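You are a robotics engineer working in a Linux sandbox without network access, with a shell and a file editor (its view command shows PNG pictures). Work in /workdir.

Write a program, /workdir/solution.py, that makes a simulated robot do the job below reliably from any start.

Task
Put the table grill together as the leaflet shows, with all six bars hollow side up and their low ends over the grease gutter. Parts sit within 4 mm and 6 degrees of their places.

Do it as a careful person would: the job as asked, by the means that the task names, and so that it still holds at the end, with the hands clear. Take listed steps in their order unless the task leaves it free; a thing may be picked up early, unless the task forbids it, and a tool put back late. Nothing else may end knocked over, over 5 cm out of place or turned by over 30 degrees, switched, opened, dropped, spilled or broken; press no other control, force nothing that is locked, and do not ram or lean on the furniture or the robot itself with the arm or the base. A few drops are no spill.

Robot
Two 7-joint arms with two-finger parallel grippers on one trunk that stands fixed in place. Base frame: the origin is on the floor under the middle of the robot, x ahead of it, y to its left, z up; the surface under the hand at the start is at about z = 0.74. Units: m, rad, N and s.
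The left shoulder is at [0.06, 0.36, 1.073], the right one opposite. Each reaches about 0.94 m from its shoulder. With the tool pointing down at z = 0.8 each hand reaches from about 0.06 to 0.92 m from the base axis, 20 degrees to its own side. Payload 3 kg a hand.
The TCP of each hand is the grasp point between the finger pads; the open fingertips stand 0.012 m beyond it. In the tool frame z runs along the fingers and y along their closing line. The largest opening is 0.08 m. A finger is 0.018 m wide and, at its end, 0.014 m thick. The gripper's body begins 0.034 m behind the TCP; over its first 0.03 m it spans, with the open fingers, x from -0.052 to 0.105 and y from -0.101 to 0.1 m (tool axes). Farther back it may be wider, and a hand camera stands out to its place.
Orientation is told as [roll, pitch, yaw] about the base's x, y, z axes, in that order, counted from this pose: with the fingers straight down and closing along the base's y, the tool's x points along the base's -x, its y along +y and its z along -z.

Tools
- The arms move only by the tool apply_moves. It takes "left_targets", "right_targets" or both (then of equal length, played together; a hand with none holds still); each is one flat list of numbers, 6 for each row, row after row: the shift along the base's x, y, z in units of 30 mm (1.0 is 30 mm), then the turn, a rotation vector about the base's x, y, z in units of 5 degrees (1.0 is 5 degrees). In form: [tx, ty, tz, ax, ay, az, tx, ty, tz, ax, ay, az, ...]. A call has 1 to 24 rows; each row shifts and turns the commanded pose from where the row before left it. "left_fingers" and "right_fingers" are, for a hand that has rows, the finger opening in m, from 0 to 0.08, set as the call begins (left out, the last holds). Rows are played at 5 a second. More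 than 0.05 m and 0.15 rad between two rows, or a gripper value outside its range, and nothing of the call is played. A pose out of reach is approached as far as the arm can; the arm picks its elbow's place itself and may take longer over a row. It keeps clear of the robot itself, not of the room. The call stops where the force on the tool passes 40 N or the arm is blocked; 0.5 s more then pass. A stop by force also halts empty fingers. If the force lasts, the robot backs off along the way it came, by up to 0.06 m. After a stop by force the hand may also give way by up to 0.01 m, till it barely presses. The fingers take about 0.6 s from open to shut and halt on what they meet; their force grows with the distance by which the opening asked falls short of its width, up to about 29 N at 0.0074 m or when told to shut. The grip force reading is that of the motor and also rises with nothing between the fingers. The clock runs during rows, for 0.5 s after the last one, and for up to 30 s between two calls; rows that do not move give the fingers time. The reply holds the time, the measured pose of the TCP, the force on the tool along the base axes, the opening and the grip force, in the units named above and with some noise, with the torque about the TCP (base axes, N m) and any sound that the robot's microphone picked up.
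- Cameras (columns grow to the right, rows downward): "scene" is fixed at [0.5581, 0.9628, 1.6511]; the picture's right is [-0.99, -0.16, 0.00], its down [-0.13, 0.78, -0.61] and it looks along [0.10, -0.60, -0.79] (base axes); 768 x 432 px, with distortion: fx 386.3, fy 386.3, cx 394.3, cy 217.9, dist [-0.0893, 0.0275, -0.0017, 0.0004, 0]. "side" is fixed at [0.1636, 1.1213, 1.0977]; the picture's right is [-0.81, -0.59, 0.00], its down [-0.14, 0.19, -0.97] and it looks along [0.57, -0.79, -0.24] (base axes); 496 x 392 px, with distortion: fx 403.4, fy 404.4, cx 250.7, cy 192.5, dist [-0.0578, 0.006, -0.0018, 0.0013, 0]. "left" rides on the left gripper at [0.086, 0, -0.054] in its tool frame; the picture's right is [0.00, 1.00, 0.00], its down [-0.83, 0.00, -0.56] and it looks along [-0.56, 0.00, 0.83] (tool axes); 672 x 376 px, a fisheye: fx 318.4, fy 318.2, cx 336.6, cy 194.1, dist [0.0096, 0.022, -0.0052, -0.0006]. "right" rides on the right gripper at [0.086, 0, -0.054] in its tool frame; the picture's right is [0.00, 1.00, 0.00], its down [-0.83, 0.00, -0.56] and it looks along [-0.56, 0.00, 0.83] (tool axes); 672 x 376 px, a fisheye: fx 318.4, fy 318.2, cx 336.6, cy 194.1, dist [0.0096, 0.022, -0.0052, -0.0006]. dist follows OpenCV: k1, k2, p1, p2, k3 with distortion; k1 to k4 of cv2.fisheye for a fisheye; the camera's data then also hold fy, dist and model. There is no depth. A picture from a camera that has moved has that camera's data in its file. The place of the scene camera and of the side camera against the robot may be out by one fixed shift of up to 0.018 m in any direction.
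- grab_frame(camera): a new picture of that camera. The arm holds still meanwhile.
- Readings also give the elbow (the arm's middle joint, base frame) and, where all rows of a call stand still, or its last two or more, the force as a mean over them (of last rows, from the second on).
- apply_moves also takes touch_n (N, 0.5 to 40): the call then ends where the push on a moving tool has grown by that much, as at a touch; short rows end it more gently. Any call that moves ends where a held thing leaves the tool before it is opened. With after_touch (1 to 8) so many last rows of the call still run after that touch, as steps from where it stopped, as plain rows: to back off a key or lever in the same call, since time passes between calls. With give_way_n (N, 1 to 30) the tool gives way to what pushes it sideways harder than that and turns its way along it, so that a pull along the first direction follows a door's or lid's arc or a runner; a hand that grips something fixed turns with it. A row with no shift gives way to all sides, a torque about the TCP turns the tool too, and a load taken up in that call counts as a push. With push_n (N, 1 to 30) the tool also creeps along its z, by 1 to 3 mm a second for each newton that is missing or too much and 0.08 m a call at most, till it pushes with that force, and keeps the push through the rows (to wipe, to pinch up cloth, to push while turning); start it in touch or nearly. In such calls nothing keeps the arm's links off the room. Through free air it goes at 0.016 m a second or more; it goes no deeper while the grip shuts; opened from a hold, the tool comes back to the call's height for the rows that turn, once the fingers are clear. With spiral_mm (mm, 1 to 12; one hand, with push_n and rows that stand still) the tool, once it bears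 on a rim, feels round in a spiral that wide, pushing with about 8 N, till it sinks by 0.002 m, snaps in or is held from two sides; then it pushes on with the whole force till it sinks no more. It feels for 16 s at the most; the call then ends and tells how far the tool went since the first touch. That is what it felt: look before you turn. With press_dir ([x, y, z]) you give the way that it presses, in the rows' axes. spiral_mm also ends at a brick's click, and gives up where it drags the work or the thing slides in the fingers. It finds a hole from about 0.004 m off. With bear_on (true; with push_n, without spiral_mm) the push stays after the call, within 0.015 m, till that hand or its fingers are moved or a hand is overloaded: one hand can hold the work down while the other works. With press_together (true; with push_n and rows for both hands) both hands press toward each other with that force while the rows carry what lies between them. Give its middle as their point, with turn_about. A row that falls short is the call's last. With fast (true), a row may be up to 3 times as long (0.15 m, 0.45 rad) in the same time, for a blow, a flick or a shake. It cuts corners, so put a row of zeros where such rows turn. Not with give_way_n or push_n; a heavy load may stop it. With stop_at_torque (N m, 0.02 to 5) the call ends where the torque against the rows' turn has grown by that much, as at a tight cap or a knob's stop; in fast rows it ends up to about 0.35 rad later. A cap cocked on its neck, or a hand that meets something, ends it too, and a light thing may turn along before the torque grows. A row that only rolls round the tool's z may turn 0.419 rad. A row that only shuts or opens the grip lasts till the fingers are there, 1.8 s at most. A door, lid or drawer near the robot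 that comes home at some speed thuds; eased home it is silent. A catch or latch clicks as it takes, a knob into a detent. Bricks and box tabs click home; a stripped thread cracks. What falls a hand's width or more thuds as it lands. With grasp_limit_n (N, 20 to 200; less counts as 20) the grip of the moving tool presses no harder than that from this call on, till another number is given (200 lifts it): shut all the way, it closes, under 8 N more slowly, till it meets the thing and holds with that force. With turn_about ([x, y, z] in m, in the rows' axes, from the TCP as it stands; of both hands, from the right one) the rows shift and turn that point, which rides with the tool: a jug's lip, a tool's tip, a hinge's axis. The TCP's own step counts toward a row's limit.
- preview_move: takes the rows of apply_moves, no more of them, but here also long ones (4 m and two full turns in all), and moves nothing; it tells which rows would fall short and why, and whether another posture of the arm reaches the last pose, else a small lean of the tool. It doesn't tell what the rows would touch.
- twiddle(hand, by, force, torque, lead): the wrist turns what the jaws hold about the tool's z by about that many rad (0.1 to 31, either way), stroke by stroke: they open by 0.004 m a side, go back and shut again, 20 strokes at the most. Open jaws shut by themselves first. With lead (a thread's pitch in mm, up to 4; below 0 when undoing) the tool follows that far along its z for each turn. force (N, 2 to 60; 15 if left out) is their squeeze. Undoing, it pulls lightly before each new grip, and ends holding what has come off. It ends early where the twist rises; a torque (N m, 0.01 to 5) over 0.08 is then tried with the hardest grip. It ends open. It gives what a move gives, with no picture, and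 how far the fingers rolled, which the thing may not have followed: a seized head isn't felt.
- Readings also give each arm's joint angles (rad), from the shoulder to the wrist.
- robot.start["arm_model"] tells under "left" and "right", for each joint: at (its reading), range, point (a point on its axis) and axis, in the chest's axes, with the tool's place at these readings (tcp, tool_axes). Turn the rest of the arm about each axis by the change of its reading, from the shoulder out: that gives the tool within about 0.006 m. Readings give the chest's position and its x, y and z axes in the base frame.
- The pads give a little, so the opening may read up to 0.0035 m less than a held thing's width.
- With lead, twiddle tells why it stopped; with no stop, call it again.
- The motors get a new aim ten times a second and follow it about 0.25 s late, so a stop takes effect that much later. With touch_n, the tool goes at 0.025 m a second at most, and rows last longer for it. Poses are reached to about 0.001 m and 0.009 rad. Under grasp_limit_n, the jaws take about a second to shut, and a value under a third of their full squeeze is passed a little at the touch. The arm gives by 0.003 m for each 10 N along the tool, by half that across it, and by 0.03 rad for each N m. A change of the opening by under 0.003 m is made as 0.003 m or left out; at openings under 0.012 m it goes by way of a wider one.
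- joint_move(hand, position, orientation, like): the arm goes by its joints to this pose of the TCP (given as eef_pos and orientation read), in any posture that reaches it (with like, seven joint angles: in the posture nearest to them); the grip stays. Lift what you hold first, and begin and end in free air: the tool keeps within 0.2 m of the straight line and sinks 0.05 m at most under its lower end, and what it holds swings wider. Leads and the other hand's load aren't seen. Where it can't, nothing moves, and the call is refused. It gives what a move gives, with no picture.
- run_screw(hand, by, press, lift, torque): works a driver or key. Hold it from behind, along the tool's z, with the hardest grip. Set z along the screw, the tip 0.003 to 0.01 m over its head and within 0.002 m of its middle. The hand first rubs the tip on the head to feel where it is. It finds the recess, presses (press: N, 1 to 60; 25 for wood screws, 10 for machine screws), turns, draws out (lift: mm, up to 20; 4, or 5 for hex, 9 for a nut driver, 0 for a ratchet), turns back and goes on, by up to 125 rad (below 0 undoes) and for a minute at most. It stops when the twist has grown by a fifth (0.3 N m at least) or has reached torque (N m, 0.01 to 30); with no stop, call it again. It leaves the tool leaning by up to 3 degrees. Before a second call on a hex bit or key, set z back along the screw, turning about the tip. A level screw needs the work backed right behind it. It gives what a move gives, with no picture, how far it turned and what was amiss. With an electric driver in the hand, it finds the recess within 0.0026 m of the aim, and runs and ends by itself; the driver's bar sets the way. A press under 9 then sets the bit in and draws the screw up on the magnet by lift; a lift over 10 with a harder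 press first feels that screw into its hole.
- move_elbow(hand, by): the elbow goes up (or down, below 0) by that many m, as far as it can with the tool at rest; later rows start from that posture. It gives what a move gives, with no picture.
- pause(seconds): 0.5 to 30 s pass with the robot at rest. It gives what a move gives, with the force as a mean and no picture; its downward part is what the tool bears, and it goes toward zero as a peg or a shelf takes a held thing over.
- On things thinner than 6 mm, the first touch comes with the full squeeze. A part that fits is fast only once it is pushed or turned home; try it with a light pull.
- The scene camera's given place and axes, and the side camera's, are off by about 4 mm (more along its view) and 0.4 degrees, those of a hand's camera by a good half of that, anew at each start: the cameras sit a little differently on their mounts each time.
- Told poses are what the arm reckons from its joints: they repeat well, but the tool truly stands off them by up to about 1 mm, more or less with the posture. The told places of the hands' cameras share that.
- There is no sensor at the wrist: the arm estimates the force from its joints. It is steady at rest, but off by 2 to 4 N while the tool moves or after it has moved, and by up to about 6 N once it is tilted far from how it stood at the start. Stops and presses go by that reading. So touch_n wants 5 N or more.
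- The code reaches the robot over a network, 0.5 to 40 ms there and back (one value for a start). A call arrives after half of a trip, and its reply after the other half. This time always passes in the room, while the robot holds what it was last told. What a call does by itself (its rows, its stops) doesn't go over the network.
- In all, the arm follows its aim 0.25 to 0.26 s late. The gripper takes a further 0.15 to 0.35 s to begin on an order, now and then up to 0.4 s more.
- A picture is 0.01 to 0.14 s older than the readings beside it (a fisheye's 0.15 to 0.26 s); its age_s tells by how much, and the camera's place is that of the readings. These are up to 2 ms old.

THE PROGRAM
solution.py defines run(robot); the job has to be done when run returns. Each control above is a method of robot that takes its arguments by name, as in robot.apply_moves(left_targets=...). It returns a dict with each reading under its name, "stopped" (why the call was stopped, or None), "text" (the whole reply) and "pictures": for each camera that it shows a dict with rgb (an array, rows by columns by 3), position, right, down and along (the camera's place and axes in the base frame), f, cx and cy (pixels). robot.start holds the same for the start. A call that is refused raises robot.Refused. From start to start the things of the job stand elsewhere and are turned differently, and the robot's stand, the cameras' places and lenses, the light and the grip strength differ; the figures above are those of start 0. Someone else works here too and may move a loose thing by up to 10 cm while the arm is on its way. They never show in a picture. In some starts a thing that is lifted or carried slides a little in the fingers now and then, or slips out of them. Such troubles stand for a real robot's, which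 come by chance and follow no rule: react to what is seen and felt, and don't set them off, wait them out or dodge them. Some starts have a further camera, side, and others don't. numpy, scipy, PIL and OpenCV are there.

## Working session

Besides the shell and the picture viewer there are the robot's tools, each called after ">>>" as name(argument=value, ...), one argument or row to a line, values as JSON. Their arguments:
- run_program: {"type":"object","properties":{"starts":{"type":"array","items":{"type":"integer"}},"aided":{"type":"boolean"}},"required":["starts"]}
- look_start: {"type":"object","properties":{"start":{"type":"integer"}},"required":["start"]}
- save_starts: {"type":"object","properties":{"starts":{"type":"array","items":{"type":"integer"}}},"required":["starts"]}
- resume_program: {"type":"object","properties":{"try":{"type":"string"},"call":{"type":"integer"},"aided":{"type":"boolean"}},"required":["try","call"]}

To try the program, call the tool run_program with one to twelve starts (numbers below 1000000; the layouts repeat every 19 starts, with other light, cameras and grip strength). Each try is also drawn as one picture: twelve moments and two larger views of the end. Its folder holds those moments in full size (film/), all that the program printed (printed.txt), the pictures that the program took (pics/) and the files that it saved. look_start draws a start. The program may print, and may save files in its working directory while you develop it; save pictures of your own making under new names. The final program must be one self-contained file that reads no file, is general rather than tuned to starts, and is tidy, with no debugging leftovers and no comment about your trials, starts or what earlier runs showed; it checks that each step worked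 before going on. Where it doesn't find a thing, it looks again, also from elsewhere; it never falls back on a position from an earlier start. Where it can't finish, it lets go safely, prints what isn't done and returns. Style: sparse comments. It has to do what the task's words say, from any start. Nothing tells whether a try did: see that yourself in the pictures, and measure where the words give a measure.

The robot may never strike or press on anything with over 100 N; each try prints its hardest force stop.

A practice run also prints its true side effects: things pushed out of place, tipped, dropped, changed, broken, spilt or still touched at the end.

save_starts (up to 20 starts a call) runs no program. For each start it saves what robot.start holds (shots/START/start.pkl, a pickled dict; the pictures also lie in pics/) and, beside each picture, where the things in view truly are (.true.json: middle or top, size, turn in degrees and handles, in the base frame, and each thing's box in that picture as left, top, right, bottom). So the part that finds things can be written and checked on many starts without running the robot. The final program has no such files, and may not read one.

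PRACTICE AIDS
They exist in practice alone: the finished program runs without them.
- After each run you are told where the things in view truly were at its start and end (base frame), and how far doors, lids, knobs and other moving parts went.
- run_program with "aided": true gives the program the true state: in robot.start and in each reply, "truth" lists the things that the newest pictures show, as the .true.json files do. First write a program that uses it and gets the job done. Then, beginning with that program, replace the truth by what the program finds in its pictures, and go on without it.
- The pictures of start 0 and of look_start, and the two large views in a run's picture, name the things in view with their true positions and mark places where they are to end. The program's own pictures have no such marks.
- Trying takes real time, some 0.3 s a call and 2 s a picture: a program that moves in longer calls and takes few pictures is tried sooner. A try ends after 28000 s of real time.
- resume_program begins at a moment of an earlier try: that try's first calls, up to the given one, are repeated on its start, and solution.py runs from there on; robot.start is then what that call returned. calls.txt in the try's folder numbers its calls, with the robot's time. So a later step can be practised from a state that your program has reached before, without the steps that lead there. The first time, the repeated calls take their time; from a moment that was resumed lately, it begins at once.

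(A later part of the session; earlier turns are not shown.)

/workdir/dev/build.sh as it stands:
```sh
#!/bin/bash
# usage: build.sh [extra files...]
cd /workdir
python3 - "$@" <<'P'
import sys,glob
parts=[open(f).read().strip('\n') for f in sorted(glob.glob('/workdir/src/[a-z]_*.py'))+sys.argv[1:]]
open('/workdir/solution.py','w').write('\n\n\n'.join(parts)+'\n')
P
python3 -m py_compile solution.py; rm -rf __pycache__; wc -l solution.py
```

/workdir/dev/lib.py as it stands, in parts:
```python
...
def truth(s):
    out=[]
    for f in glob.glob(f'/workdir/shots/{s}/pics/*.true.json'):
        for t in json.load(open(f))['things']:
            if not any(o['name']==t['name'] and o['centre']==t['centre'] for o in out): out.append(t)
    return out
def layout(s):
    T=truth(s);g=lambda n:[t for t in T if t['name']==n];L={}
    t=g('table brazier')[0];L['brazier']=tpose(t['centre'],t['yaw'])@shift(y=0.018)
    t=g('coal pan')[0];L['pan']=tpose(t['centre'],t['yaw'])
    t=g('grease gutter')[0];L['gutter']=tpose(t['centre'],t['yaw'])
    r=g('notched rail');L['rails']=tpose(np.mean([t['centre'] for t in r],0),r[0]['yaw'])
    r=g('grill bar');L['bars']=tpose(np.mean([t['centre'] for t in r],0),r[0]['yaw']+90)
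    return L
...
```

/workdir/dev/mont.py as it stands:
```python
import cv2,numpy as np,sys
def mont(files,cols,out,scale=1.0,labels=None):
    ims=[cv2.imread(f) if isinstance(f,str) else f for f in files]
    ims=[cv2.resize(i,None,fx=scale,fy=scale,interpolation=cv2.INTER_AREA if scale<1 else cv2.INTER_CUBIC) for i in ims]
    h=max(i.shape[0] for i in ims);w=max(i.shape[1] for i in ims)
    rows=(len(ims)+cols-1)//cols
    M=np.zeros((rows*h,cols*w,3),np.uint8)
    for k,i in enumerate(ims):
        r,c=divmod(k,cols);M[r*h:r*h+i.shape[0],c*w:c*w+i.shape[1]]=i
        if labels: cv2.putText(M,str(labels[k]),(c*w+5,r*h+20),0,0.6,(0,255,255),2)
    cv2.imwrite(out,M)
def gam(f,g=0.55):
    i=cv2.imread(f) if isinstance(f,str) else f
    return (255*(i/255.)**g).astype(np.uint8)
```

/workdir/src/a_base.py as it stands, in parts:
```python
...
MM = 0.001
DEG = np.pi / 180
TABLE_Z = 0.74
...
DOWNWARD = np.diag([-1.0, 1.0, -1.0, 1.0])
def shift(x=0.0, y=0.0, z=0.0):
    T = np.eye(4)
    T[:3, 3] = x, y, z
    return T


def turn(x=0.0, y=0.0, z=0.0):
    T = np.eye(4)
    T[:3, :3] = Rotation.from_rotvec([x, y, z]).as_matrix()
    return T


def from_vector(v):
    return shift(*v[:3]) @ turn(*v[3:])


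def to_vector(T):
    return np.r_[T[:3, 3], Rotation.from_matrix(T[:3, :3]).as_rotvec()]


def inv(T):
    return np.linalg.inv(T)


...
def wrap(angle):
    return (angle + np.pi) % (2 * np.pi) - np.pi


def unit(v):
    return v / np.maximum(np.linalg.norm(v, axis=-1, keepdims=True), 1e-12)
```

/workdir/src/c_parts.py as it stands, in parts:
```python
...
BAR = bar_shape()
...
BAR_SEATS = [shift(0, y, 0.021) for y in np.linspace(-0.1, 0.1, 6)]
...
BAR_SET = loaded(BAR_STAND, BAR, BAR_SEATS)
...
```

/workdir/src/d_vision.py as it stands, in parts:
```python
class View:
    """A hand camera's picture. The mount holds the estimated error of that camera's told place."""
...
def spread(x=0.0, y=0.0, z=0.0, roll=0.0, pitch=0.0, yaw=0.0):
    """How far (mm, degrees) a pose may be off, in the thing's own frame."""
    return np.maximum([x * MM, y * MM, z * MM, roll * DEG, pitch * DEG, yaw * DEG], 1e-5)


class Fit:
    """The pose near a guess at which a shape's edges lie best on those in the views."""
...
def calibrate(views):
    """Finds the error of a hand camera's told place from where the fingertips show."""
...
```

>>> run_program(
  starts=[0],
)

```text
start 0: the program ran to its end; ended at 49 s after 39 calls; force stops 0; side effects: none; picture: runs/008_start0/film.png
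truly, at the start (base frame, m): table brazier middle [0.767, 0.216, 0.789], turned -84.0 degrees; coal pan middle [0.732, 0.678, 0.754], turned 143.0 degrees; grease gutter middle [0.57, 0.243, 0.75], turned -99.0 degrees; notched rail middle [0.802, 0.503, 0.771], turned 9.0 degrees; notched rail middle [0.81, 0.454, 0.771], turned 9.0 degrees; grill bar middle [0.696, -0.001, 0.769], turned -88.0 degrees; grill bar middle [0.697, -0.041, 0.769], turned -88.0 degrees; grill bar middle [0.698, -0.081, 0.769], turned -88.0 degrees; grill bar middle [0.699, -0.121, 0.769], turned -88.0 degrees; grill bar middle [0.701, -0.161, 0.769], turned -88.0 degrees; grill bar middle [0.702, -0.201, 0.769], turned -88.0 degrees; notched block middle [0.699, -0.101, 0.754], turned -88.0 degrees; slotted block middle [0.806, 0.478, 0.752], turned -81.0 degrees
truly, at the end (base frame, m): table brazier middle [0.767, 0.216, 0.789], turned -84.0 degrees; coal pan middle [0.732, 0.678, 0.754], turned 143.0 degrees; grease gutter middle [0.57, 0.243, 0.75], turned -99.0 degrees; notched rail middle [0.802, 0.503, 0.771], turned 9.0 degrees; notched rail middle [0.81, 0.454, 0.771], turned 9.0 degrees; grill bar middle [0.696, -0.001, 0.769], turned -88.0 degrees; grill bar middle [0.697, -0.041, 0.769], turned -88.0 degrees; grill bar middle [0.698, -0.081, 0.769], turned -88.0 degrees; grill bar middle [0.699, -0.121, 0.769], turned -88.0 degrees; grill bar middle [0.701, -0.161, 0.769], turned -88.0 degrees; grill bar middle [0.702, -0.201, 0.769], turned -88.0 degrees; slotted block middle [0.806, 0.478, 0.752], turned -81.0 degrees; leaflet middle [1.103, 0.243, 0.873], turned -94.0 degrees; notched block middle [0.699, -0.101, 0.754], turned -88.0 degrees
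r [-0.4  0.4 -0.2] [0. 0. 0.] [1.2, -0.1, -1.3] 0.08 24.3 None
 [  0.   0. -20.] err [-0.2  0.4  0.2] [ 0.   -0.11  0.  ] [0.1, 0.2, -0.2] 0.08 25.6 None
 [ 0.  0. 20.] err [-0.4  0.1  0.4] [0. 0. 0.] [1.6, 0.7, -0.8] 0.08 26.9 None
 [  0.   0. -20.] err [-0.6  0.1 -0.4] [0. 0. 0.] [0.1, 0.8, 0.2] 0.08 28.6 None
 [ 0.  0. 20.] err [-0.5  0.  -0.2] [0. 0. 0.] [0.1, 0.1, -2.1] 0.08 30.4 None
 [  0.   0. -20.] err [-0.7  0.3  0. ] [0. 0. 0.] [2.1, 0.2, -0.8] 0.08 32.1 None
 [ 0.  0. 20.] err [-0.7  0.3  0. ] [0. 0. 0.] [1.8, -1.1, -0.7] 0.08 33.8 None
 [ 0. 50.  0.] err [-0.7 -0.1 -0.2] [-0.11  0.    0.  ] [-0.7, -0.1, 0.1] 0.08 34.7 None
 [0. 0. 0.] err [-0.7  0.3  0.2] [0. 0. 0.] [-0.9, -0.6, 0.2] 0.08 35.4 None
 [0. 0. 0.] err [-0.7  0.3  0.1] [0. 0. 0.] [-0.9, -0.5, 0.1] 0.08 36.1 None
 [  0. -50.   0.] err [-0.4  0.9  0.2] [0.11 0.   0.11] [1.5, 0.8, 0.2] 0.08 37.1 None
 [0. 0. 0.] err [-0.6  0.3 -0.1] [0. 0. 0.] [0.8, 0.5, -0.7] 0.08 37.8 None
 [0. 0. 0.] err [-0.6  0.3 -0.1] [0. 0. 0.] [0.8, 0.4, -0.6] 0.08 38.5 None
w0.026 [0. 0. 0.] err [-0.6  0.3 -0.1] [0. 0. 0.] [0.7, 0.4, -0.8] 0.0258 40.2 None
w0.030 [0. 0. 0.] err [-0.6  0.3 -0.1] [0. 0. 0.] [0.7, 0.4, -0.6] 0.0298 41.8 None
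w0.027 [0. 0. 0.] err [-0.6  0.3 -0.1] [0. 0. 0.] [0.7, 0.4, -0.7] 0.0268 42.9 None
w0.040 [0. 0. 0.] err [-0.6  0.3 -0.1] [0. 0. 0.] [0.7, 0.5, -0.6] 0.0398 44.4 None
w0.012 [0. 0. 0.] err [-0.6  0.3 -0.1] [0. 0. 0.] [0.7, 0.4, -0.6] 0.0118 46.1 None
w0.016 [0. 0. 0.] err [-0.6  0.3 -0.1] [0. 0. 0.] [0.7, 0.4, -0.6] 0.0158 47.4 None
w0.008 [0. 0. 0.] err [-0.6  0.3 -0.1] [0. 0. 0.] [0.8, 0.4, -0.6] 0.0076 49.0 None
clock: 49.0
left_eef_pos: [0.7594, 0.2003, 0.9299]
left_orientation: [0.0, 0.0, 0.0]
left_contact_force: [0.8, 0.4, -0.6]
left_mean force: [0.75, 0.42, -0.64]
left_wrist_torque: [-0.15, 0.12, -0.13]
left_gripper_width: 0.0076
left_gripper_force: 0.0
left_joint angles: [0.171, 0.667, 0.07, 1.464, -0.051, 1.012, 0.253]
left_elbow: [0.315, 0.31, 1.2699]
right_eef_pos: [0.5156, -0.151, 1.0586]
right_orientation: [0.0, 0.0, 0.0]
right_contact_force: [-0.4, -0.7, 0.2]
right_mean force: [-0.38, -0.67, 0.22]
right_wrist_torque: [0.07, -0.1, 0.06]
right_gripper_width: 0.08
right_gripper_force: 0.0
right_joint angles: [0.328, -0.126, 0.099, 2.248, 0.014, 1.018, 0.419]
right_elbow: [0.0971, -0.3389, 1.397]
left joints allow a turn about the tool's z of: [4.189, -2.094]
chest position: [-0.0001, -0.0001, 1.073]
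chest axes: [[1.0, 0.0, 0.0], [0.0, 1.0, 0.0], [0.0, 0.0, 1.0]]
```

```bash
cd /workdir; head -22 runs/008_start0/printed.txt
```

```text
 [0. 0. 0.] err [0.  0.1 0. ] [0. 0. 0.] [0.0, -0.5, -0.6] 0.08 1.2 None
 [0. 0. 0.] err [0.  0.1 0. ] [0. 0. 0.] [-0.2, -0.4, -0.5] 0.08 2.3 None
 [ 210.6 -140.8  -81.7] err [-0.3  0.1  0.3] [ 0.   -0.11  0.  ] [0.3, 0.9, -1.0] 0.08 4.8 None
 [0. 0. 0.] err [-0.4  0.2  0.1] [0. 0. 0.] [0.3, 1.2, -1.3] 0.08 5.9 None
 [0. 0. 0.] err [-0.4  0.2  0.1] [0. 0. 0.] [0.3, 1.1, -1.3] 0.08 7.1 None
 [0. 0. 0.] err [-0.4  0.2  0.1] [0. 0. 0.] [0.3, 1.2, -1.2] 0.08 8.2 None
 [0.  0.5 0. ] err [-0.4 -0.3  0.1] [0. 0. 0.] [0.4, 1.2, -1.3] 0.08 9.3 None
 [0.  0.5 0. ] err [-0.5  0.3 -0.1] [0. 0. 0.] [1.1, 0.5, -0.4] 0.08 10.4 None
 [0.  0.5 0. ] err [-0.5 -0.2 -0.2] [0. 0. 0.] [1.0, 0.5, -0.4] 0.08 11.5 None
 [ 0.  -0.5  0. ] err [-0.5  0.3 -0.2] [0. 0. 0.] [1.0, 0.6, -0.4] 0.08 12.7 None
 [ 0.  -0.5  0. ] err [-0.5  0.8 -0.2] [0. 0. 0.] [1.0, 0.6, -0.4] 0.08 13.8 None
 [ 0.  -0.5  0. ] err [-0.1  0.2  0.2] [0. 0. 0.] [0.9, 0.5, -0.9] 0.08 14.9 None
 [0. 2. 0.] err [-0.6  0.2  0. ] [0. 0. 0.] [2.8, 1.5, -1.2] 0.08 16.0 None
 [ 0. -2.  0.] err [-0.1  0.   0.1] [0. 0. 0.] [1.5, 1.9, -1.2] 0.08 17.1 None
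 [0.5 0.  0. ] err [-0.6  0.   0.1] [0. 0. 0.] [1.5, 2.0, -1.3] 0.08 18.3 None
 [0.5 0.  0. ] err [-0.1  0.4  0.2] [0. 0. 0.] [0.7, 0.2, -1.3] 0.08 19.4 None
 [-0.5  0.   0. ] err [0.4 0.4 0.2] [0. 0. 0.] [0.7, 0.2, -1.3] 0.08 20.5 None
 [-0.5  0.   0. ] err [-0.3  0.3  0.1] [0. 0. 0.] [1.3, -0.2, -1.2] 0.08 21.6 None
 [  0.   0. -20.] err [-0.2  0.2  0. ] [0. 0. 0.] [2.0, 1.7, -1.4] 0.08 22.9 None
 [ 0.  0. 20.] err [-0.4  0.4 -0.2] [0. 0. 0.] [1.2, -0.1, -1.3] 0.08 24.3 None
 [  0.   0. -20.] err [-0.2  0.4  0.2] [ 0.   -0.11  0.  ] [0.1, 0.2, -0.2] 0.08 25.6 None
 [ 0.  0. 20.] err [-0.4  0.1  0.4] [0. 0. 0.] [1.6, 0.7, -0.8] 0.08 26.9 None
```

```bash
cd /workdir; cat > src/e_arm.py <<'E'
class Trouble(Exception):
    """A step did not work out."""


class Arm:
    SPAN = 0.708
    TWIST = 150 * DEG
    CLEAR_Z = TABLE_Z + 0.18

    def __init__(self, robot, name):
        self.robot, self.name = robot, name
        self.side = 1 if name == "left" else -1
        self.shoulder = np.array(robot.start["chest position"]) + robot.start["arm_model"][name]["point"][1]
        self.home = shift(0.42, self.side * 0.56, 1.06) @ DOWNWARD
        self.mount = np.zeros(6)
        self.read(robot.start)
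        self.aim = self.pose

    def read(self, reply):
        self.pose = shift(*reply[self.name + "_eef_pos"])
        self.pose[:3, :3] = Rotation.from_euler("xyz", reply[self.name + "_orientation"]).as_matrix() @ DOWNWARD[:3, :3]
        self.opening = reply[self.name + "_gripper_width"]
        self.force = np.array(reply[self.name + "_contact_force"])

    def look(self):
        return View(self.robot.grab_frame(camera=self.name)["pictures"][self.name], self.pose, self.opening, self.mount)

    def slack(self, poses):
        """How much nearer than the arm's full stretch these tool poses are."""
        axis = poses[..., :3, 2]
        back = self.shoulder - poses[..., :3, 3] + 0.2069 * axis
        along = (back * axis).sum(-1)
        aside = np.linalg.norm(back - along[..., None] * axis, axis=-1)
        return self.SPAN - np.hypot(along, aside - 0.088)

    def heading(self, poses):
        """The tool's yaw, unwound to the wrist's range, and its distance from that range's middle."""
        out = poses[..., :2, 3] - self.shoulder[:2]
        middle = np.arctan2(out[..., 1], out[..., 0]) - self.side * 45 * DEG
        twist = wrap(np.arctan2(-poses[..., 1, 0] - poses[..., 0, 1], poses[..., 1, 1] - poses[..., 0, 0]) - middle)
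        return middle + twist, np.abs(twist)

    def reaches(self, poses):
        return (self.slack(poses) > 0) & (self.heading(poses)[1] < self.TWIST)

    def drawn_in(self, pose):
        """The pose, moved towards the shoulder as far as it takes to reach it."""
        inward = unit(self.shoulder[:2] - pose[:2, 3])
        while self.slack(pose) < -0.004:
            pose = shift(*0.004 * inward) @ pose
        return pose

    def between(self, a, b, step):
        ends = []
        for pose in (a, b):
            yaw = self.heading(pose)[0]
            ends.append(np.r_[pose[:3, 3], yaw, to_vector(turn(z=-yaw) @ pose @ DOWNWARD)[3:]])
        change = ends[1] - ends[0]
        count = int(max(np.linalg.norm(change[:3]) / step, np.linalg.norm(change[3:]) / min(3 * step, 0.12))) + 1
        return [shift(*v[:3]) @ turn(z=v[3]) @ turn(*v[4:]) @ DOWNWARD for v in np.linspace(*ends, count + 1)[1:]]

    def play(self, poses, opening=None, touch=None):
        """Runs through the poses and comes to rest. Tells whether nothing stopped the arm."""
        rows, last = [], self.aim
        for pose in poses:
            move, spin = pose[:3, 3] - last[:3, 3], to_vector(pose @ inv(last))[3:]
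            count = int(max(np.linalg.norm(move) / 0.048, np.linalg.norm(spin) / 0.14)) + 1
            rows += [np.r_[move / 0.03, spin / (5 * DEG)] / count] * count
            last = pose
        rows += [np.zeros(6)] * 2
        options = {} if touch is None else {"touch_n": touch}
        if opening is not None:
            options[self.name + "_fingers"] = float(opening)
        for i in range(0, len(rows), 24):
            reply = self.robot.apply_moves(**{self.name + "_targets": np.ravel(rows[i:i + 24]).tolist()}, **options)
            self.read(reply)
            if reply["stopped"]:
                self.aim = self.pose
                return False
        miss = to_vector(inv(last) @ self.pose)
        self.aim = last @ from_vector(miss * (0.3 if np.abs(miss[:3]).max() < 3 * MM else 1.0))
        return True

    def slide(self, pose, opening=None, touch=None, step=0.01):
        return self.play(self.between(self.aim, pose, step), opening, touch)

    def fingers(self, opening):
        self.play([self.aim] * 2, opening)

    def travel(self, pose, opening=None):
        """Goes to a pose by way of the free air over the table's things."""
        corners = [self.aim] + [shift(z=max(self.CLEAR_Z - T[2, 3], 0)) @ T for T in (self.aim, pose)] + [pose]
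        path = [T for a, b, step in zip(corners, corners[1:], (0.02, 0.04, 0.025)) for T in self.between(a, b, step)]
        if not self.play([self.drawn_in(T) for T in path], opening):
            raise Trouble(f"the {self.name} arm was stopped on its way")
E
cat > exp/common.py <<'E'
np.set_printoptions(suppress=True,precision=1,linewidth=200)
def tpose(c,yaw,z=0.74): return shift(c[0],c[1],z)@turn(z=yaw*DEG)
def things(robot,cams=('scene',)):
    T=[]
    for c in cams: T+=robot.grab_frame(camera=c).get('truth',[])
    return T
def truelayout(T0):
    T=[]
    for t in T0:
        if not any(o['name']==t['name'] and o['centre']==t['centre'] for o in T): T.append(t)
    g=lambda n:[t for t in T if t['name']==n];L={}
    t=g('table brazier')[0];L['brazier']=tpose(t['centre'],t['yaw'])@shift(y=0.018)
    t=g('coal pan')[0];L['pan']=tpose(t['centre'],t['yaw'])
    t=g('grease gutter')[0];L['gutter']=tpose(t['centre'],t['yaw'])
    r=g('notched rail');L['rails']=tpose(np.mean([t['centre'] for t in r],0),r[0]['yaw'])
    r=g('grill bar');L['bars']=tpose(np.mean([t['centre'] for t in r],0),r[0]['yaw']+90)
    return L
def fmt(T):
    v=to_vector(T);return '%s %s'%((v[:3]/MM).round(1),(v[3:]/DEG).round(1))
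def grip(x,y,z,tilt): return shift(x*MM,y*MM,z*MM)@turn(y=tilt*DEG)@DOWNWARD
import json,pickle
LOG=[]
_look=Arm.look
def look(self):
    v=_look(self);LOG.append(dict(arm=self.name,tool=self.pose.tolist(),opening=self.opening,mount=self.mount.tolist()));json.dump(LOG,open('log.json','w'));return v
Arm.look=look
E
cat > exp/x2.py <<'E'
def run(robot):
    L=truelayout(robot.start['truth']);A=Arm(robot,'right');B=Arm(robot,'left')
    B.travel(B.home)
    S=L['bars']
    if S[0,0]<0: S=S@turn(z=np.pi)
    A.travel(shift(z=0.17)@S@DOWNWARD,0.08);v0=A.look()
    A.travel(shift(z=0.17)@S@shift(-0.03,-0.05)@DOWNWARD,0.027);v1=A.look()
    print('cal',calibrate([v0,v1]),A.mount/MM)
    f=Fit(BAR_SET,S,[v0,v1],spread(4,4,1,0,0,1.5));S=f.pose;print(fmt(S),f.support)
    for k,(x,err,depth,tilt,w) in enumerate([(-25,0,5,0,0.026),(-25,0.8,5,0,0.026),(-25,1.6,5,0,0.026),(-25,-1.2,5,0,0.026),(-25,0,3,0,0.026),(-75,0,5,0,0.026),(-75,0,7,-25,0.026),(-25,0,7,25,0.026)]):
        T=S@BAR_SEATS[0];G=grip(x,0,22.3-depth,tilt)
        A.travel(shift(z=0.07)@T@G,w) if k==0 else A.slide(shift(z=0.07)@T@G,w,step=0.02)
        va=A.look()
        A.slide(shift(z=0.015)@T@G);vb=A.look()
        others=[(BAR,S@s) for s in BAR_SEATS[1:]]
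        f=Fit(BAR,T,[va,vb],spread(3,1.5,1,2,0.3,0.5),others,10);print('--',k,x,err,depth,tilt,'bar',fmt(inv(T)@f.pose),round(f.support,2),f.error/MM);T=f.pose
        ok=A.slide(T@shift(y=err*MM)@G,touch=5,step=0.004)
        print('   down',ok,fmt(inv(T)@A.pose@inv(G)),A.force)
        vc=A.look();f=Fit(BAR,T,[vc],spread(1,1.5,1,5,0.5,0.5),others,10);print('   bar now',fmt(inv(T)@f.pose),round(f.support,2))
        A.fingers(0.0);print('   shut',A.opening,A.force)
        A.slide(shift(z=0.03)@A.aim,step=0.005);vd=A.look()
        f=Fit(BAR,A.pose@inv(G),[vd],spread(3,1,2,5,3,1),(),16);print('   held',A.opening,A.force,fmt(inv(A.pose@inv(G))@f.pose),round(f.support,2),f.error/MM)
        H=inv(f.pose)@A.pose
        ok=A.slide(shift(z=0.001)@T@H,touch=5,step=0.004);A.fingers(0.027)
        A.slide(shift(z=0.02)@A.aim,step=0.005)
E
dev/build.sh exp/common.py exp/x2.py
```

```text
671 solution.py
```

>>> run_program(
  starts=[0],
  aided=true,
)

```text
start 0: the program ran to its end; ended at 136 s after 101 calls; force stops 0; side effects: none; picture: runs/009_start0/film.png
truly, at the start (base frame, m): table brazier middle [0.767, 0.216, 0.789], turned -84.0 degrees; coal pan middle [0.732, 0.678, 0.754], turned 143.0 degrees; grease gutter middle [0.57, 0.243, 0.75], turned -99.0 degrees; notched rail middle [0.802, 0.503, 0.771], turned 9.0 degrees; notched rail middle [0.81, 0.454, 0.771], turned 9.0 degrees; grill bar middle [0.696, -0.001, 0.769], turned -88.0 degrees; grill bar middle [0.697, -0.041, 0.769], turned -88.0 degrees; grill bar middle [0.698, -0.081, 0.769], turned -88.0 degrees; grill bar middle [0.699, -0.121, 0.769], turned -88.0 degrees; grill bar middle [0.701, -0.161, 0.769], turned -88.0 degrees; grill bar middle [0.702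, -0.201, 0.769], turned -88.0 degrees; notched block middle [0.699, -0.101, 0.754], turned -88.0 degrees; slotted block middle [0.806, 0.478, 0.752], turned -81.0 degrees
truly, at the end (base frame, m): table brazier middle [0.767, 0.216, 0.789], turned -84.0 degrees; coal pan middle [0.732, 0.678, 0.754], turned 143.0 degrees; grease gutter middle [0.57, 0.243, 0.75], turned -99.0 degrees; notched rail middle [0.802, 0.503, 0.771], turned 9.0 degrees; notched rail middle [0.81, 0.454, 0.771], turned 9.0 degrees; grill bar middle [0.696, 0.003, 0.769], turned -88.0 degrees; grill bar middle [0.698, -0.037, 0.769], turned -88.0 degrees; grill bar middle [0.699, -0.077, 0.769], turned -88.0 degrees; grill bar middle [0.7, -0.117, 0.769], turned -88.0 degrees; grill bar middle [0.702, -0.157, 0.769], turned -88.0 degrees; grill bar middle [0.706, -0.197, 0.769], turned -88.0 degrees; notched block middle [0.699, -0.097, 0.754], turned -88.0 degrees
1
   shut 0.0232 [-0.4 -1.2  2.7]
   held 0.0232 [ 0.9  0.1 -1.2] [-0.3 -0.1  0.4] [-0.1  0.1  0.1] 0.76 [ 0.2  0.4  0.7 38.2  9.3  2.2]
-- 1 -25 0.8 5 0 bar [ 0.   0.2 -1.7] [-0.2  0.1  0. ] 0.79 [ 0.1  0.3  0.3 27.5  3.   1.1]
   down False [0.3 0.4 0.8] [-0.1  0.1 -0.1] [ 0.8 -2.8  1.1]
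   bar now [-0.5 -0.1  0.4] [-0.8  0.  -0. ] 0.79
   shut 0.0232 [ 0.6 -1.7  0.5]
   held 0.0232 [-0.5 -0.7 -1.7] [-1.1 -0.5 -0.4] [ 0.6 -0.   0.2] 0.72 [ 0.2  0.5  0.7 43.5 10.2  2.3]
-- 2 -25 1.6 5 0 bar [ 0.3  1.6 -1.7] [-0.6  0.2 -0. ] 0.76 [ 0.1  0.3  0.3 28.3  3.   1.1]
   down False [0.6 0.4 1.9] [ 0.3  0.  -0.1] [-1.7 -3.5  1.6]
   bar now [ 0.2 -0.   0.5] [-0.2  0.  -0. ] 0.75
   shut 0.0236 [-0.9 -2.9  1.9]
   held 0.0236 [-0.1 -1.4 -0.5] [-0.1 -0.1 -1.4] [-0.1 -0.3  0.1] 0.76 [ 0.2  0.5  0.6 44.   9.   1.9]
-- 3 -25 -1.2 5 0 bar [ 0.3  2.9 -2. ] [-1.1  0.1 -0.1] 0.81 [ 0.1  0.3  0.3 27.6  3.   1.1]
   down False [-0.5 -1.   5.3] [ 0.4 -0.   0.1] [-1.2  0.8  0.8]
   bar now [0.1 1.3 0. ] [-2.7 -0.1  0. ] 0.44
   shut 0.0022 [-0.5  1.2  1.2]
   held 0.0022 [-1.2 -0.5 -0.9] [-0.8  1.1  1.7] [-5.4  1.6 -0.6] 0.43 [ 0.4  0.6  1.3 53.7 22.   7.2]
-- 4 -25 0 3 0 bar [ 0.8  2.7 -1.7] [-1.2  0.2 -0.1] 0.8 [ 0.1  0.3  0.3 27.5  3.1  1.1]
   down True [-0.2  0.5  0.2] [ 0.2 -0.3  0.3] [ 0.8 -2.5  2.2]
   bar now [-0.2  0.1  0.5] [ 0.2 -0.1 -0.1] 0.76
   shut 0.0236 [ 0.6 -2.1  2.5]
   held 0.0236 [-0.4 -2.3  0.3] [-0.1 -0.2  0.3] [ 0.5  0.3 -0.2] 0.76 [ 0.2  0.4  0.6 41.8  8.5  1.8]
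-- 5 -75 0 5 0 bar [ 0.3  3.6 -1.7] [-0.6  0.3 -0.1] 0.81 [ 0.4  0.3  0.4 20.4  2.8  1.4]
   down False [-0.2 -2.1 10.9] [ 0.4 -0.3  0. ] [-2.2 -1.9  0.3]
   bar now [ 0.2  0.1 -0.3] [ 0.5 -0.  -0. ] 0.82
   shut 0.0 [-1.4 -1.8 -1.1]
   held 0.0 [-0.6 -1.3  1.9] [-0.   0.2 -0.6] [-1.9 -1.8 -0.3] 0.43 [ 1.1  0.9  1.8 32.6 22.   9.6]
-- 6 -75 0 7 -25 bar [ 1.5  3.5 -1.8] [-0.5  0.2 -0.2] 0.87 [ 0.4  0.2  0.2 17.3  1.9  1.2]
   down False [-0.6 -1.2  9.5] [ 0.5 -0.1 -0. ] [ 1.  -1.8  1.5]
   bar now [-0.1  0.9  0.1] [-3.1 -0.3 -0.1] 0.32
   shut 0.0022 [ 0.3 -1.6  1.3]
   held 0.0022 [-0.7 -3.  -1.8] [-0.2  0.3 -0. ] [-2.8 -0.1 -0.5] 0.32 [ 2.9  0.9  1.9 54.7 21.2 11.8]
-- 7 -25 0 7 25 bar [ 3.3  3.4 -1.2] [-1.7 -0.1 -0. ] 0.77 [ 0.1  0.4  0.7 31.9  5.   2.1]
   down False [-3.4 -4.7 14.8] [ 1.6  0.3 -0.1] [-1.2 -0.9  0.1]
   bar now [-0.1  0.8 -0. ] [-1.2 -0.1  0. ] 0.83
   shut 0.0 [-1.1 -1.  -0.3]
   held 0.0 [-0.9 -2.5 -0.9] [ 0.  -0.6 -0. ] [2.7 0.4 0.3] 0.4 [ 3.   0.7  1.7 64.1 29.2  8. ]
```

```bash
cd /workdir; head -12 runs/009_start0/printed.txt; cd dev; python3 -c "
from mont import *
import glob
f=sorted(glob.glob('/workdir/runs/009_start0/pics/*right.png'))
print(len(f))
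mont([gam(x) for x in f[2:8]],2,'m1.png',1.3)"
```

```text
cal 0.8541666666666666 [ 0.8 -0.3 -3.1 -0.2  0.4 -1.8]
[ 699.1 -100.9  741.5] [0.  0.  1.9] 0.8927041202663136
-- 0 -25 0 5 0 bar [ 0.2  0.  -1.8] [-0.2  0.2 -0.1] 0.78 [ 0.1  0.3  0.3 27.9  2.9  1. ]
   down True [-0.   0.1 -0.2] [-0.2 -0.   0. ] [-0.3 -1.3  2.6]
   bar now [-0.2  0.   0.4] [-0.2  0.   0. ] 0.81
   shut 0.0232 [-0.4 -1.2  2.7]
   held 0.0232 [ 0.9  0.1 -1.2] [-0.3 -0.1  0.4] [-0.1  0.1  0.1] 0.76 [ 0.2  0.4  0.7 38.2  9.3  2.2]
-- 1 -25 0.8 5 0 bar [ 0.   0.2 -1.7] [-0.2  0.1  0. ] 0.79 [ 0.1  0.3  0.3 27.5  3.   1.1]
   down False [0.3 0.4 0.8] [-0.1  0.1 -0.1] [ 0.8 -2.8  1.1]
   bar now [-0.5 -0.1  0.4] [-0.8  0.  -0. ] 0.79
   shut 0.0232 [ 0.6 -1.7  0.5]
   held 0.0232 [-0.5 -0.7 -1.7] [-1.1 -0.5 -0.4] [ 0.6 -0.   0.2] 0.72 [ 0.2  0.5  0.7 43.5 10.2  2.3]
35
```

View /workdir/dev/m1.png

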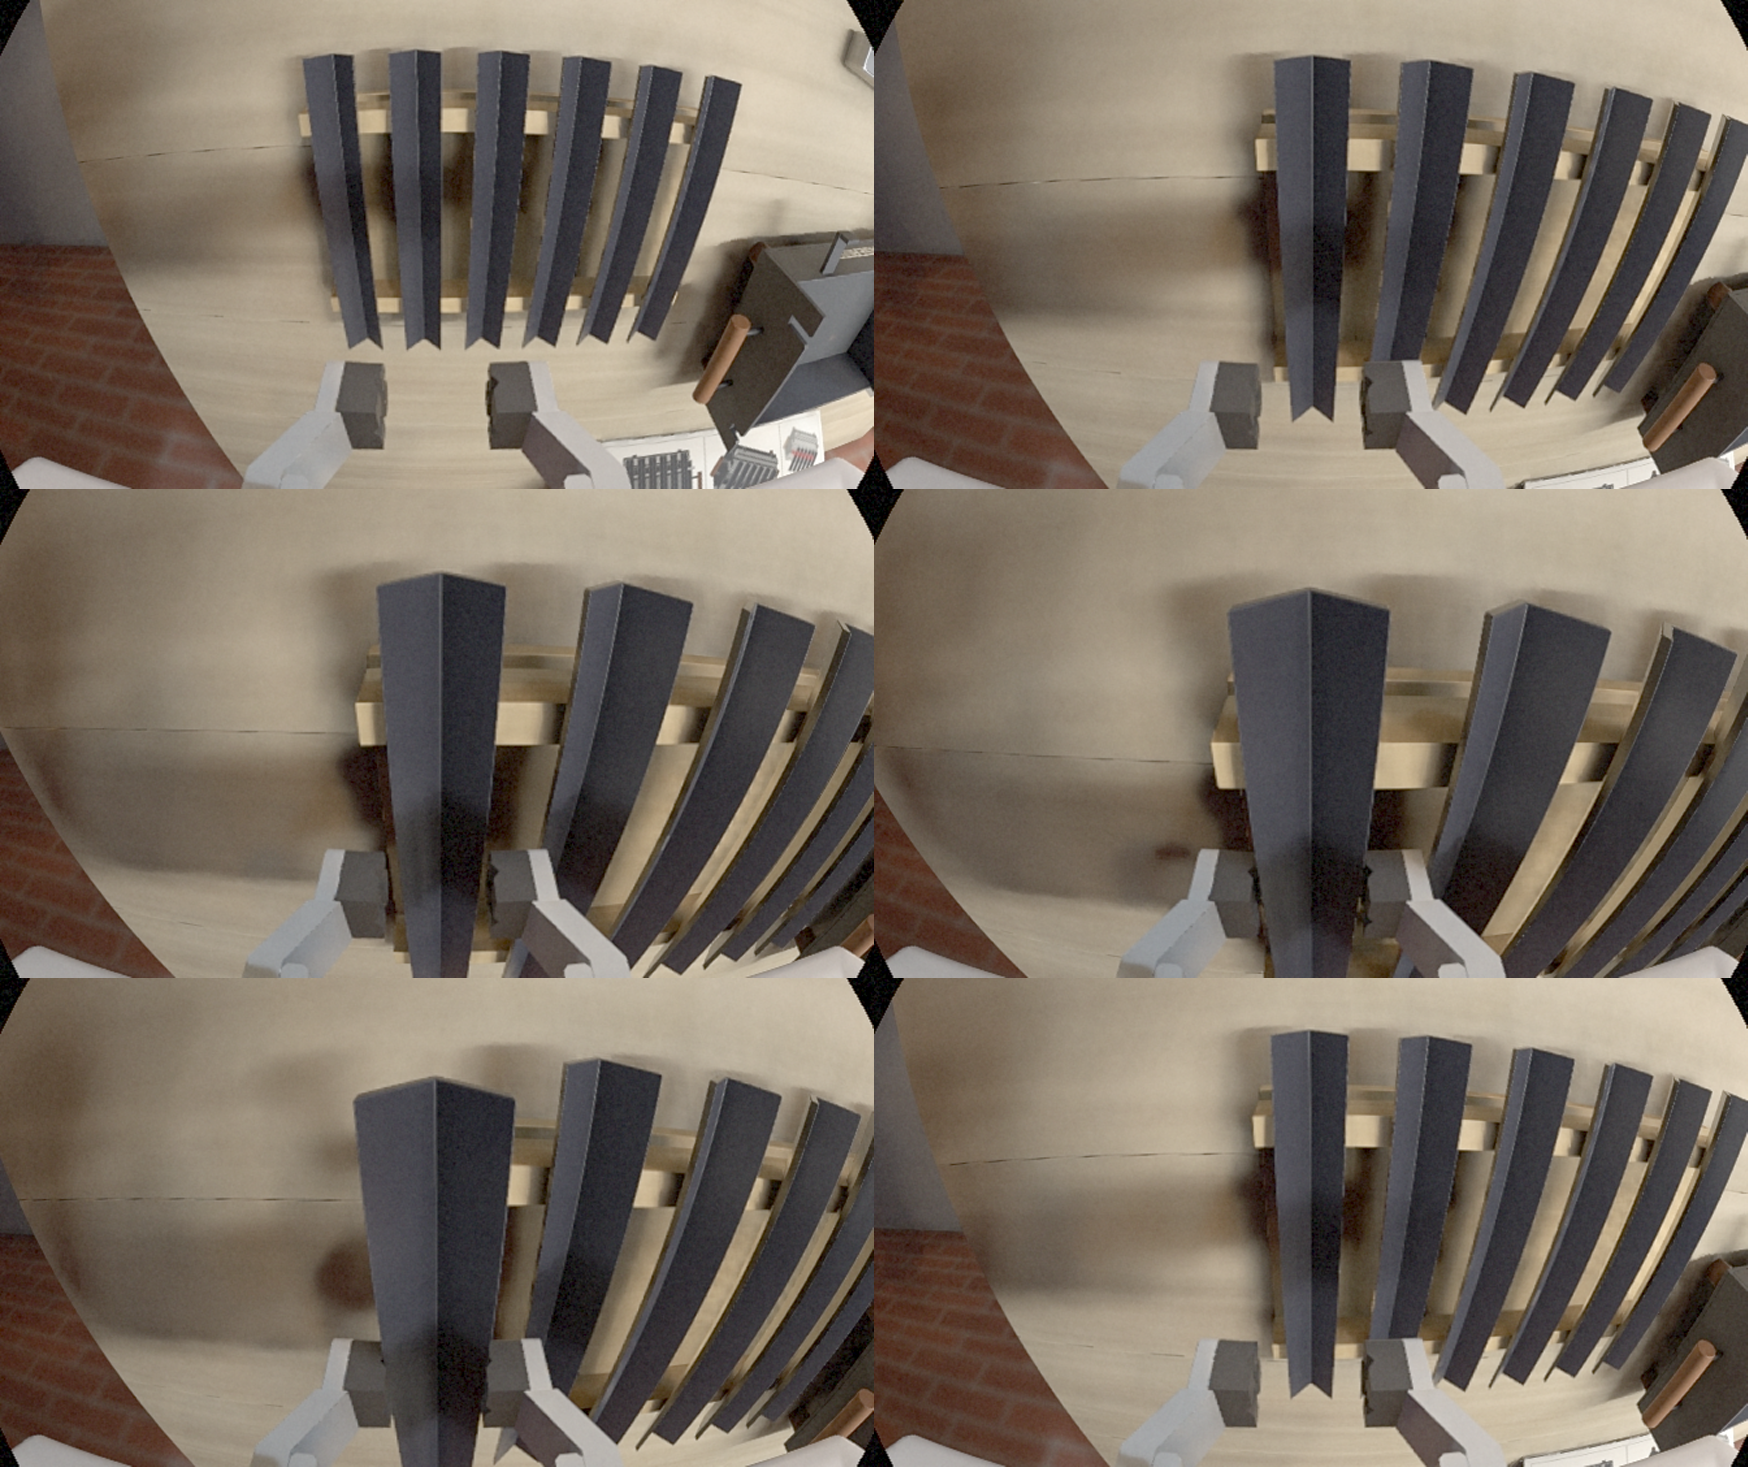

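```bash
cd /workdir/dev; cat > t6.py <<'E'
from lib import *
for s in range(19):
    T=truth(s);L=layout(s)
    l=[t for t in T if t['name']=='leaflet']
    print(s,L['brazier'][:2,3].round(3),[(t['centre'],t['size'],t['yaw']) for t in l][:1],set(t['name'] for t in T)-{'leaflet','table brazier','coal pan','grease gutter','notched rail','grill bar','notched block','slotted block'})
E
OMP_NUM_THREADS=1 python3 t6.py; cat overview.py | head -30
```

```text
0 [0.785 0.218] [] set()
1 [0.754 0.212] [] set()
2 [0.766 0.164] [] set()
3 [0.768 0.167] [] set()
4 [0.796 0.217] [] set()
5 [0.861 0.011] [] set()
6 [0.807 0.171] [] set()
7 [0.917 0.103] [] set()
8 [0.781 0.219] [] set()
9 [0.831 0.062] [] set()
10 [0.805 0.224] [] set()
11 [0.755 0.09 ] [] set()
12 [0.821 0.228] [] set()
13 [0.836 0.104] [] set()
14 [0.761 0.165] [] set()
15 [0.768 0.131] [] set()
16 [0.827 0.236] [] set()
17 [0.787 0.051] [] set()
18 [0.831 0.069] [] set()
import json,glob,pickle,numpy as np,cv2
for s in range(19):
    th={}
    st=pickle.load(open(f'shots/{s}/start.pkl','rb'))
    best=None
    for f in glob.glob(f'shots/{s}/pics/*.true.json'):
        t=json.load(open(f))['things']
        if best is None or len(t)>len(best): best=t
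    P=st['pictures']
    print('start',s,'L',st['left_eef_pos'],'R',st['right_eef_pos'],'scene',P['scene']['position'],P['scene']['rgb'].shape,'side' in P, P['left']['rgb'].shape, P['left']['f'])
    nb=0
    for t in best:
        if t['name']=='grill bar':
            nb+=1
            if nb>1: continue
        print('    ',t['name'],t['centre'],t['size'],t['yaw'],t['tilt'],t['foot_top_z'],{k:v for k,v in t.items() if k not in('name','centre','size','yaw','tilt','foot_top_z','box')} or '')
    print('     bars',[(t['yaw'],t['tilt'],t['centre'][2]) for t in best if t['name']=='grill bar'])
```

```bash
cd /workdir/dev; ls ../runs/009_start0/film ../runs/007_start11/film; python3 -c "
from mont import *
import glob
f=['/workdir/shots/%d/pics/000_side.png'%i for i in (0,1,2,3,5,8)]
mont([gam(x,0.8) for x in f],3,'m1.png',1.3)"
```

```text
../runs/007_start11/film:
00_0s.png
01_5s.png
02_5s.png
03_11s.png
04_17s.png
05_17s.png
06_22s.png
07_22s.png
08_26s.png
09_31s.png
10_31s.png
11_31s.png

../runs/009_start0/film:
00_0s.png
01_12s.png
02_24s.png
03_36s.png
04_49s.png
05_60s.png
06_72s.png
07_84s.png
08_95s.png
09_108s.png
10_122s.png
11_136s.png
```

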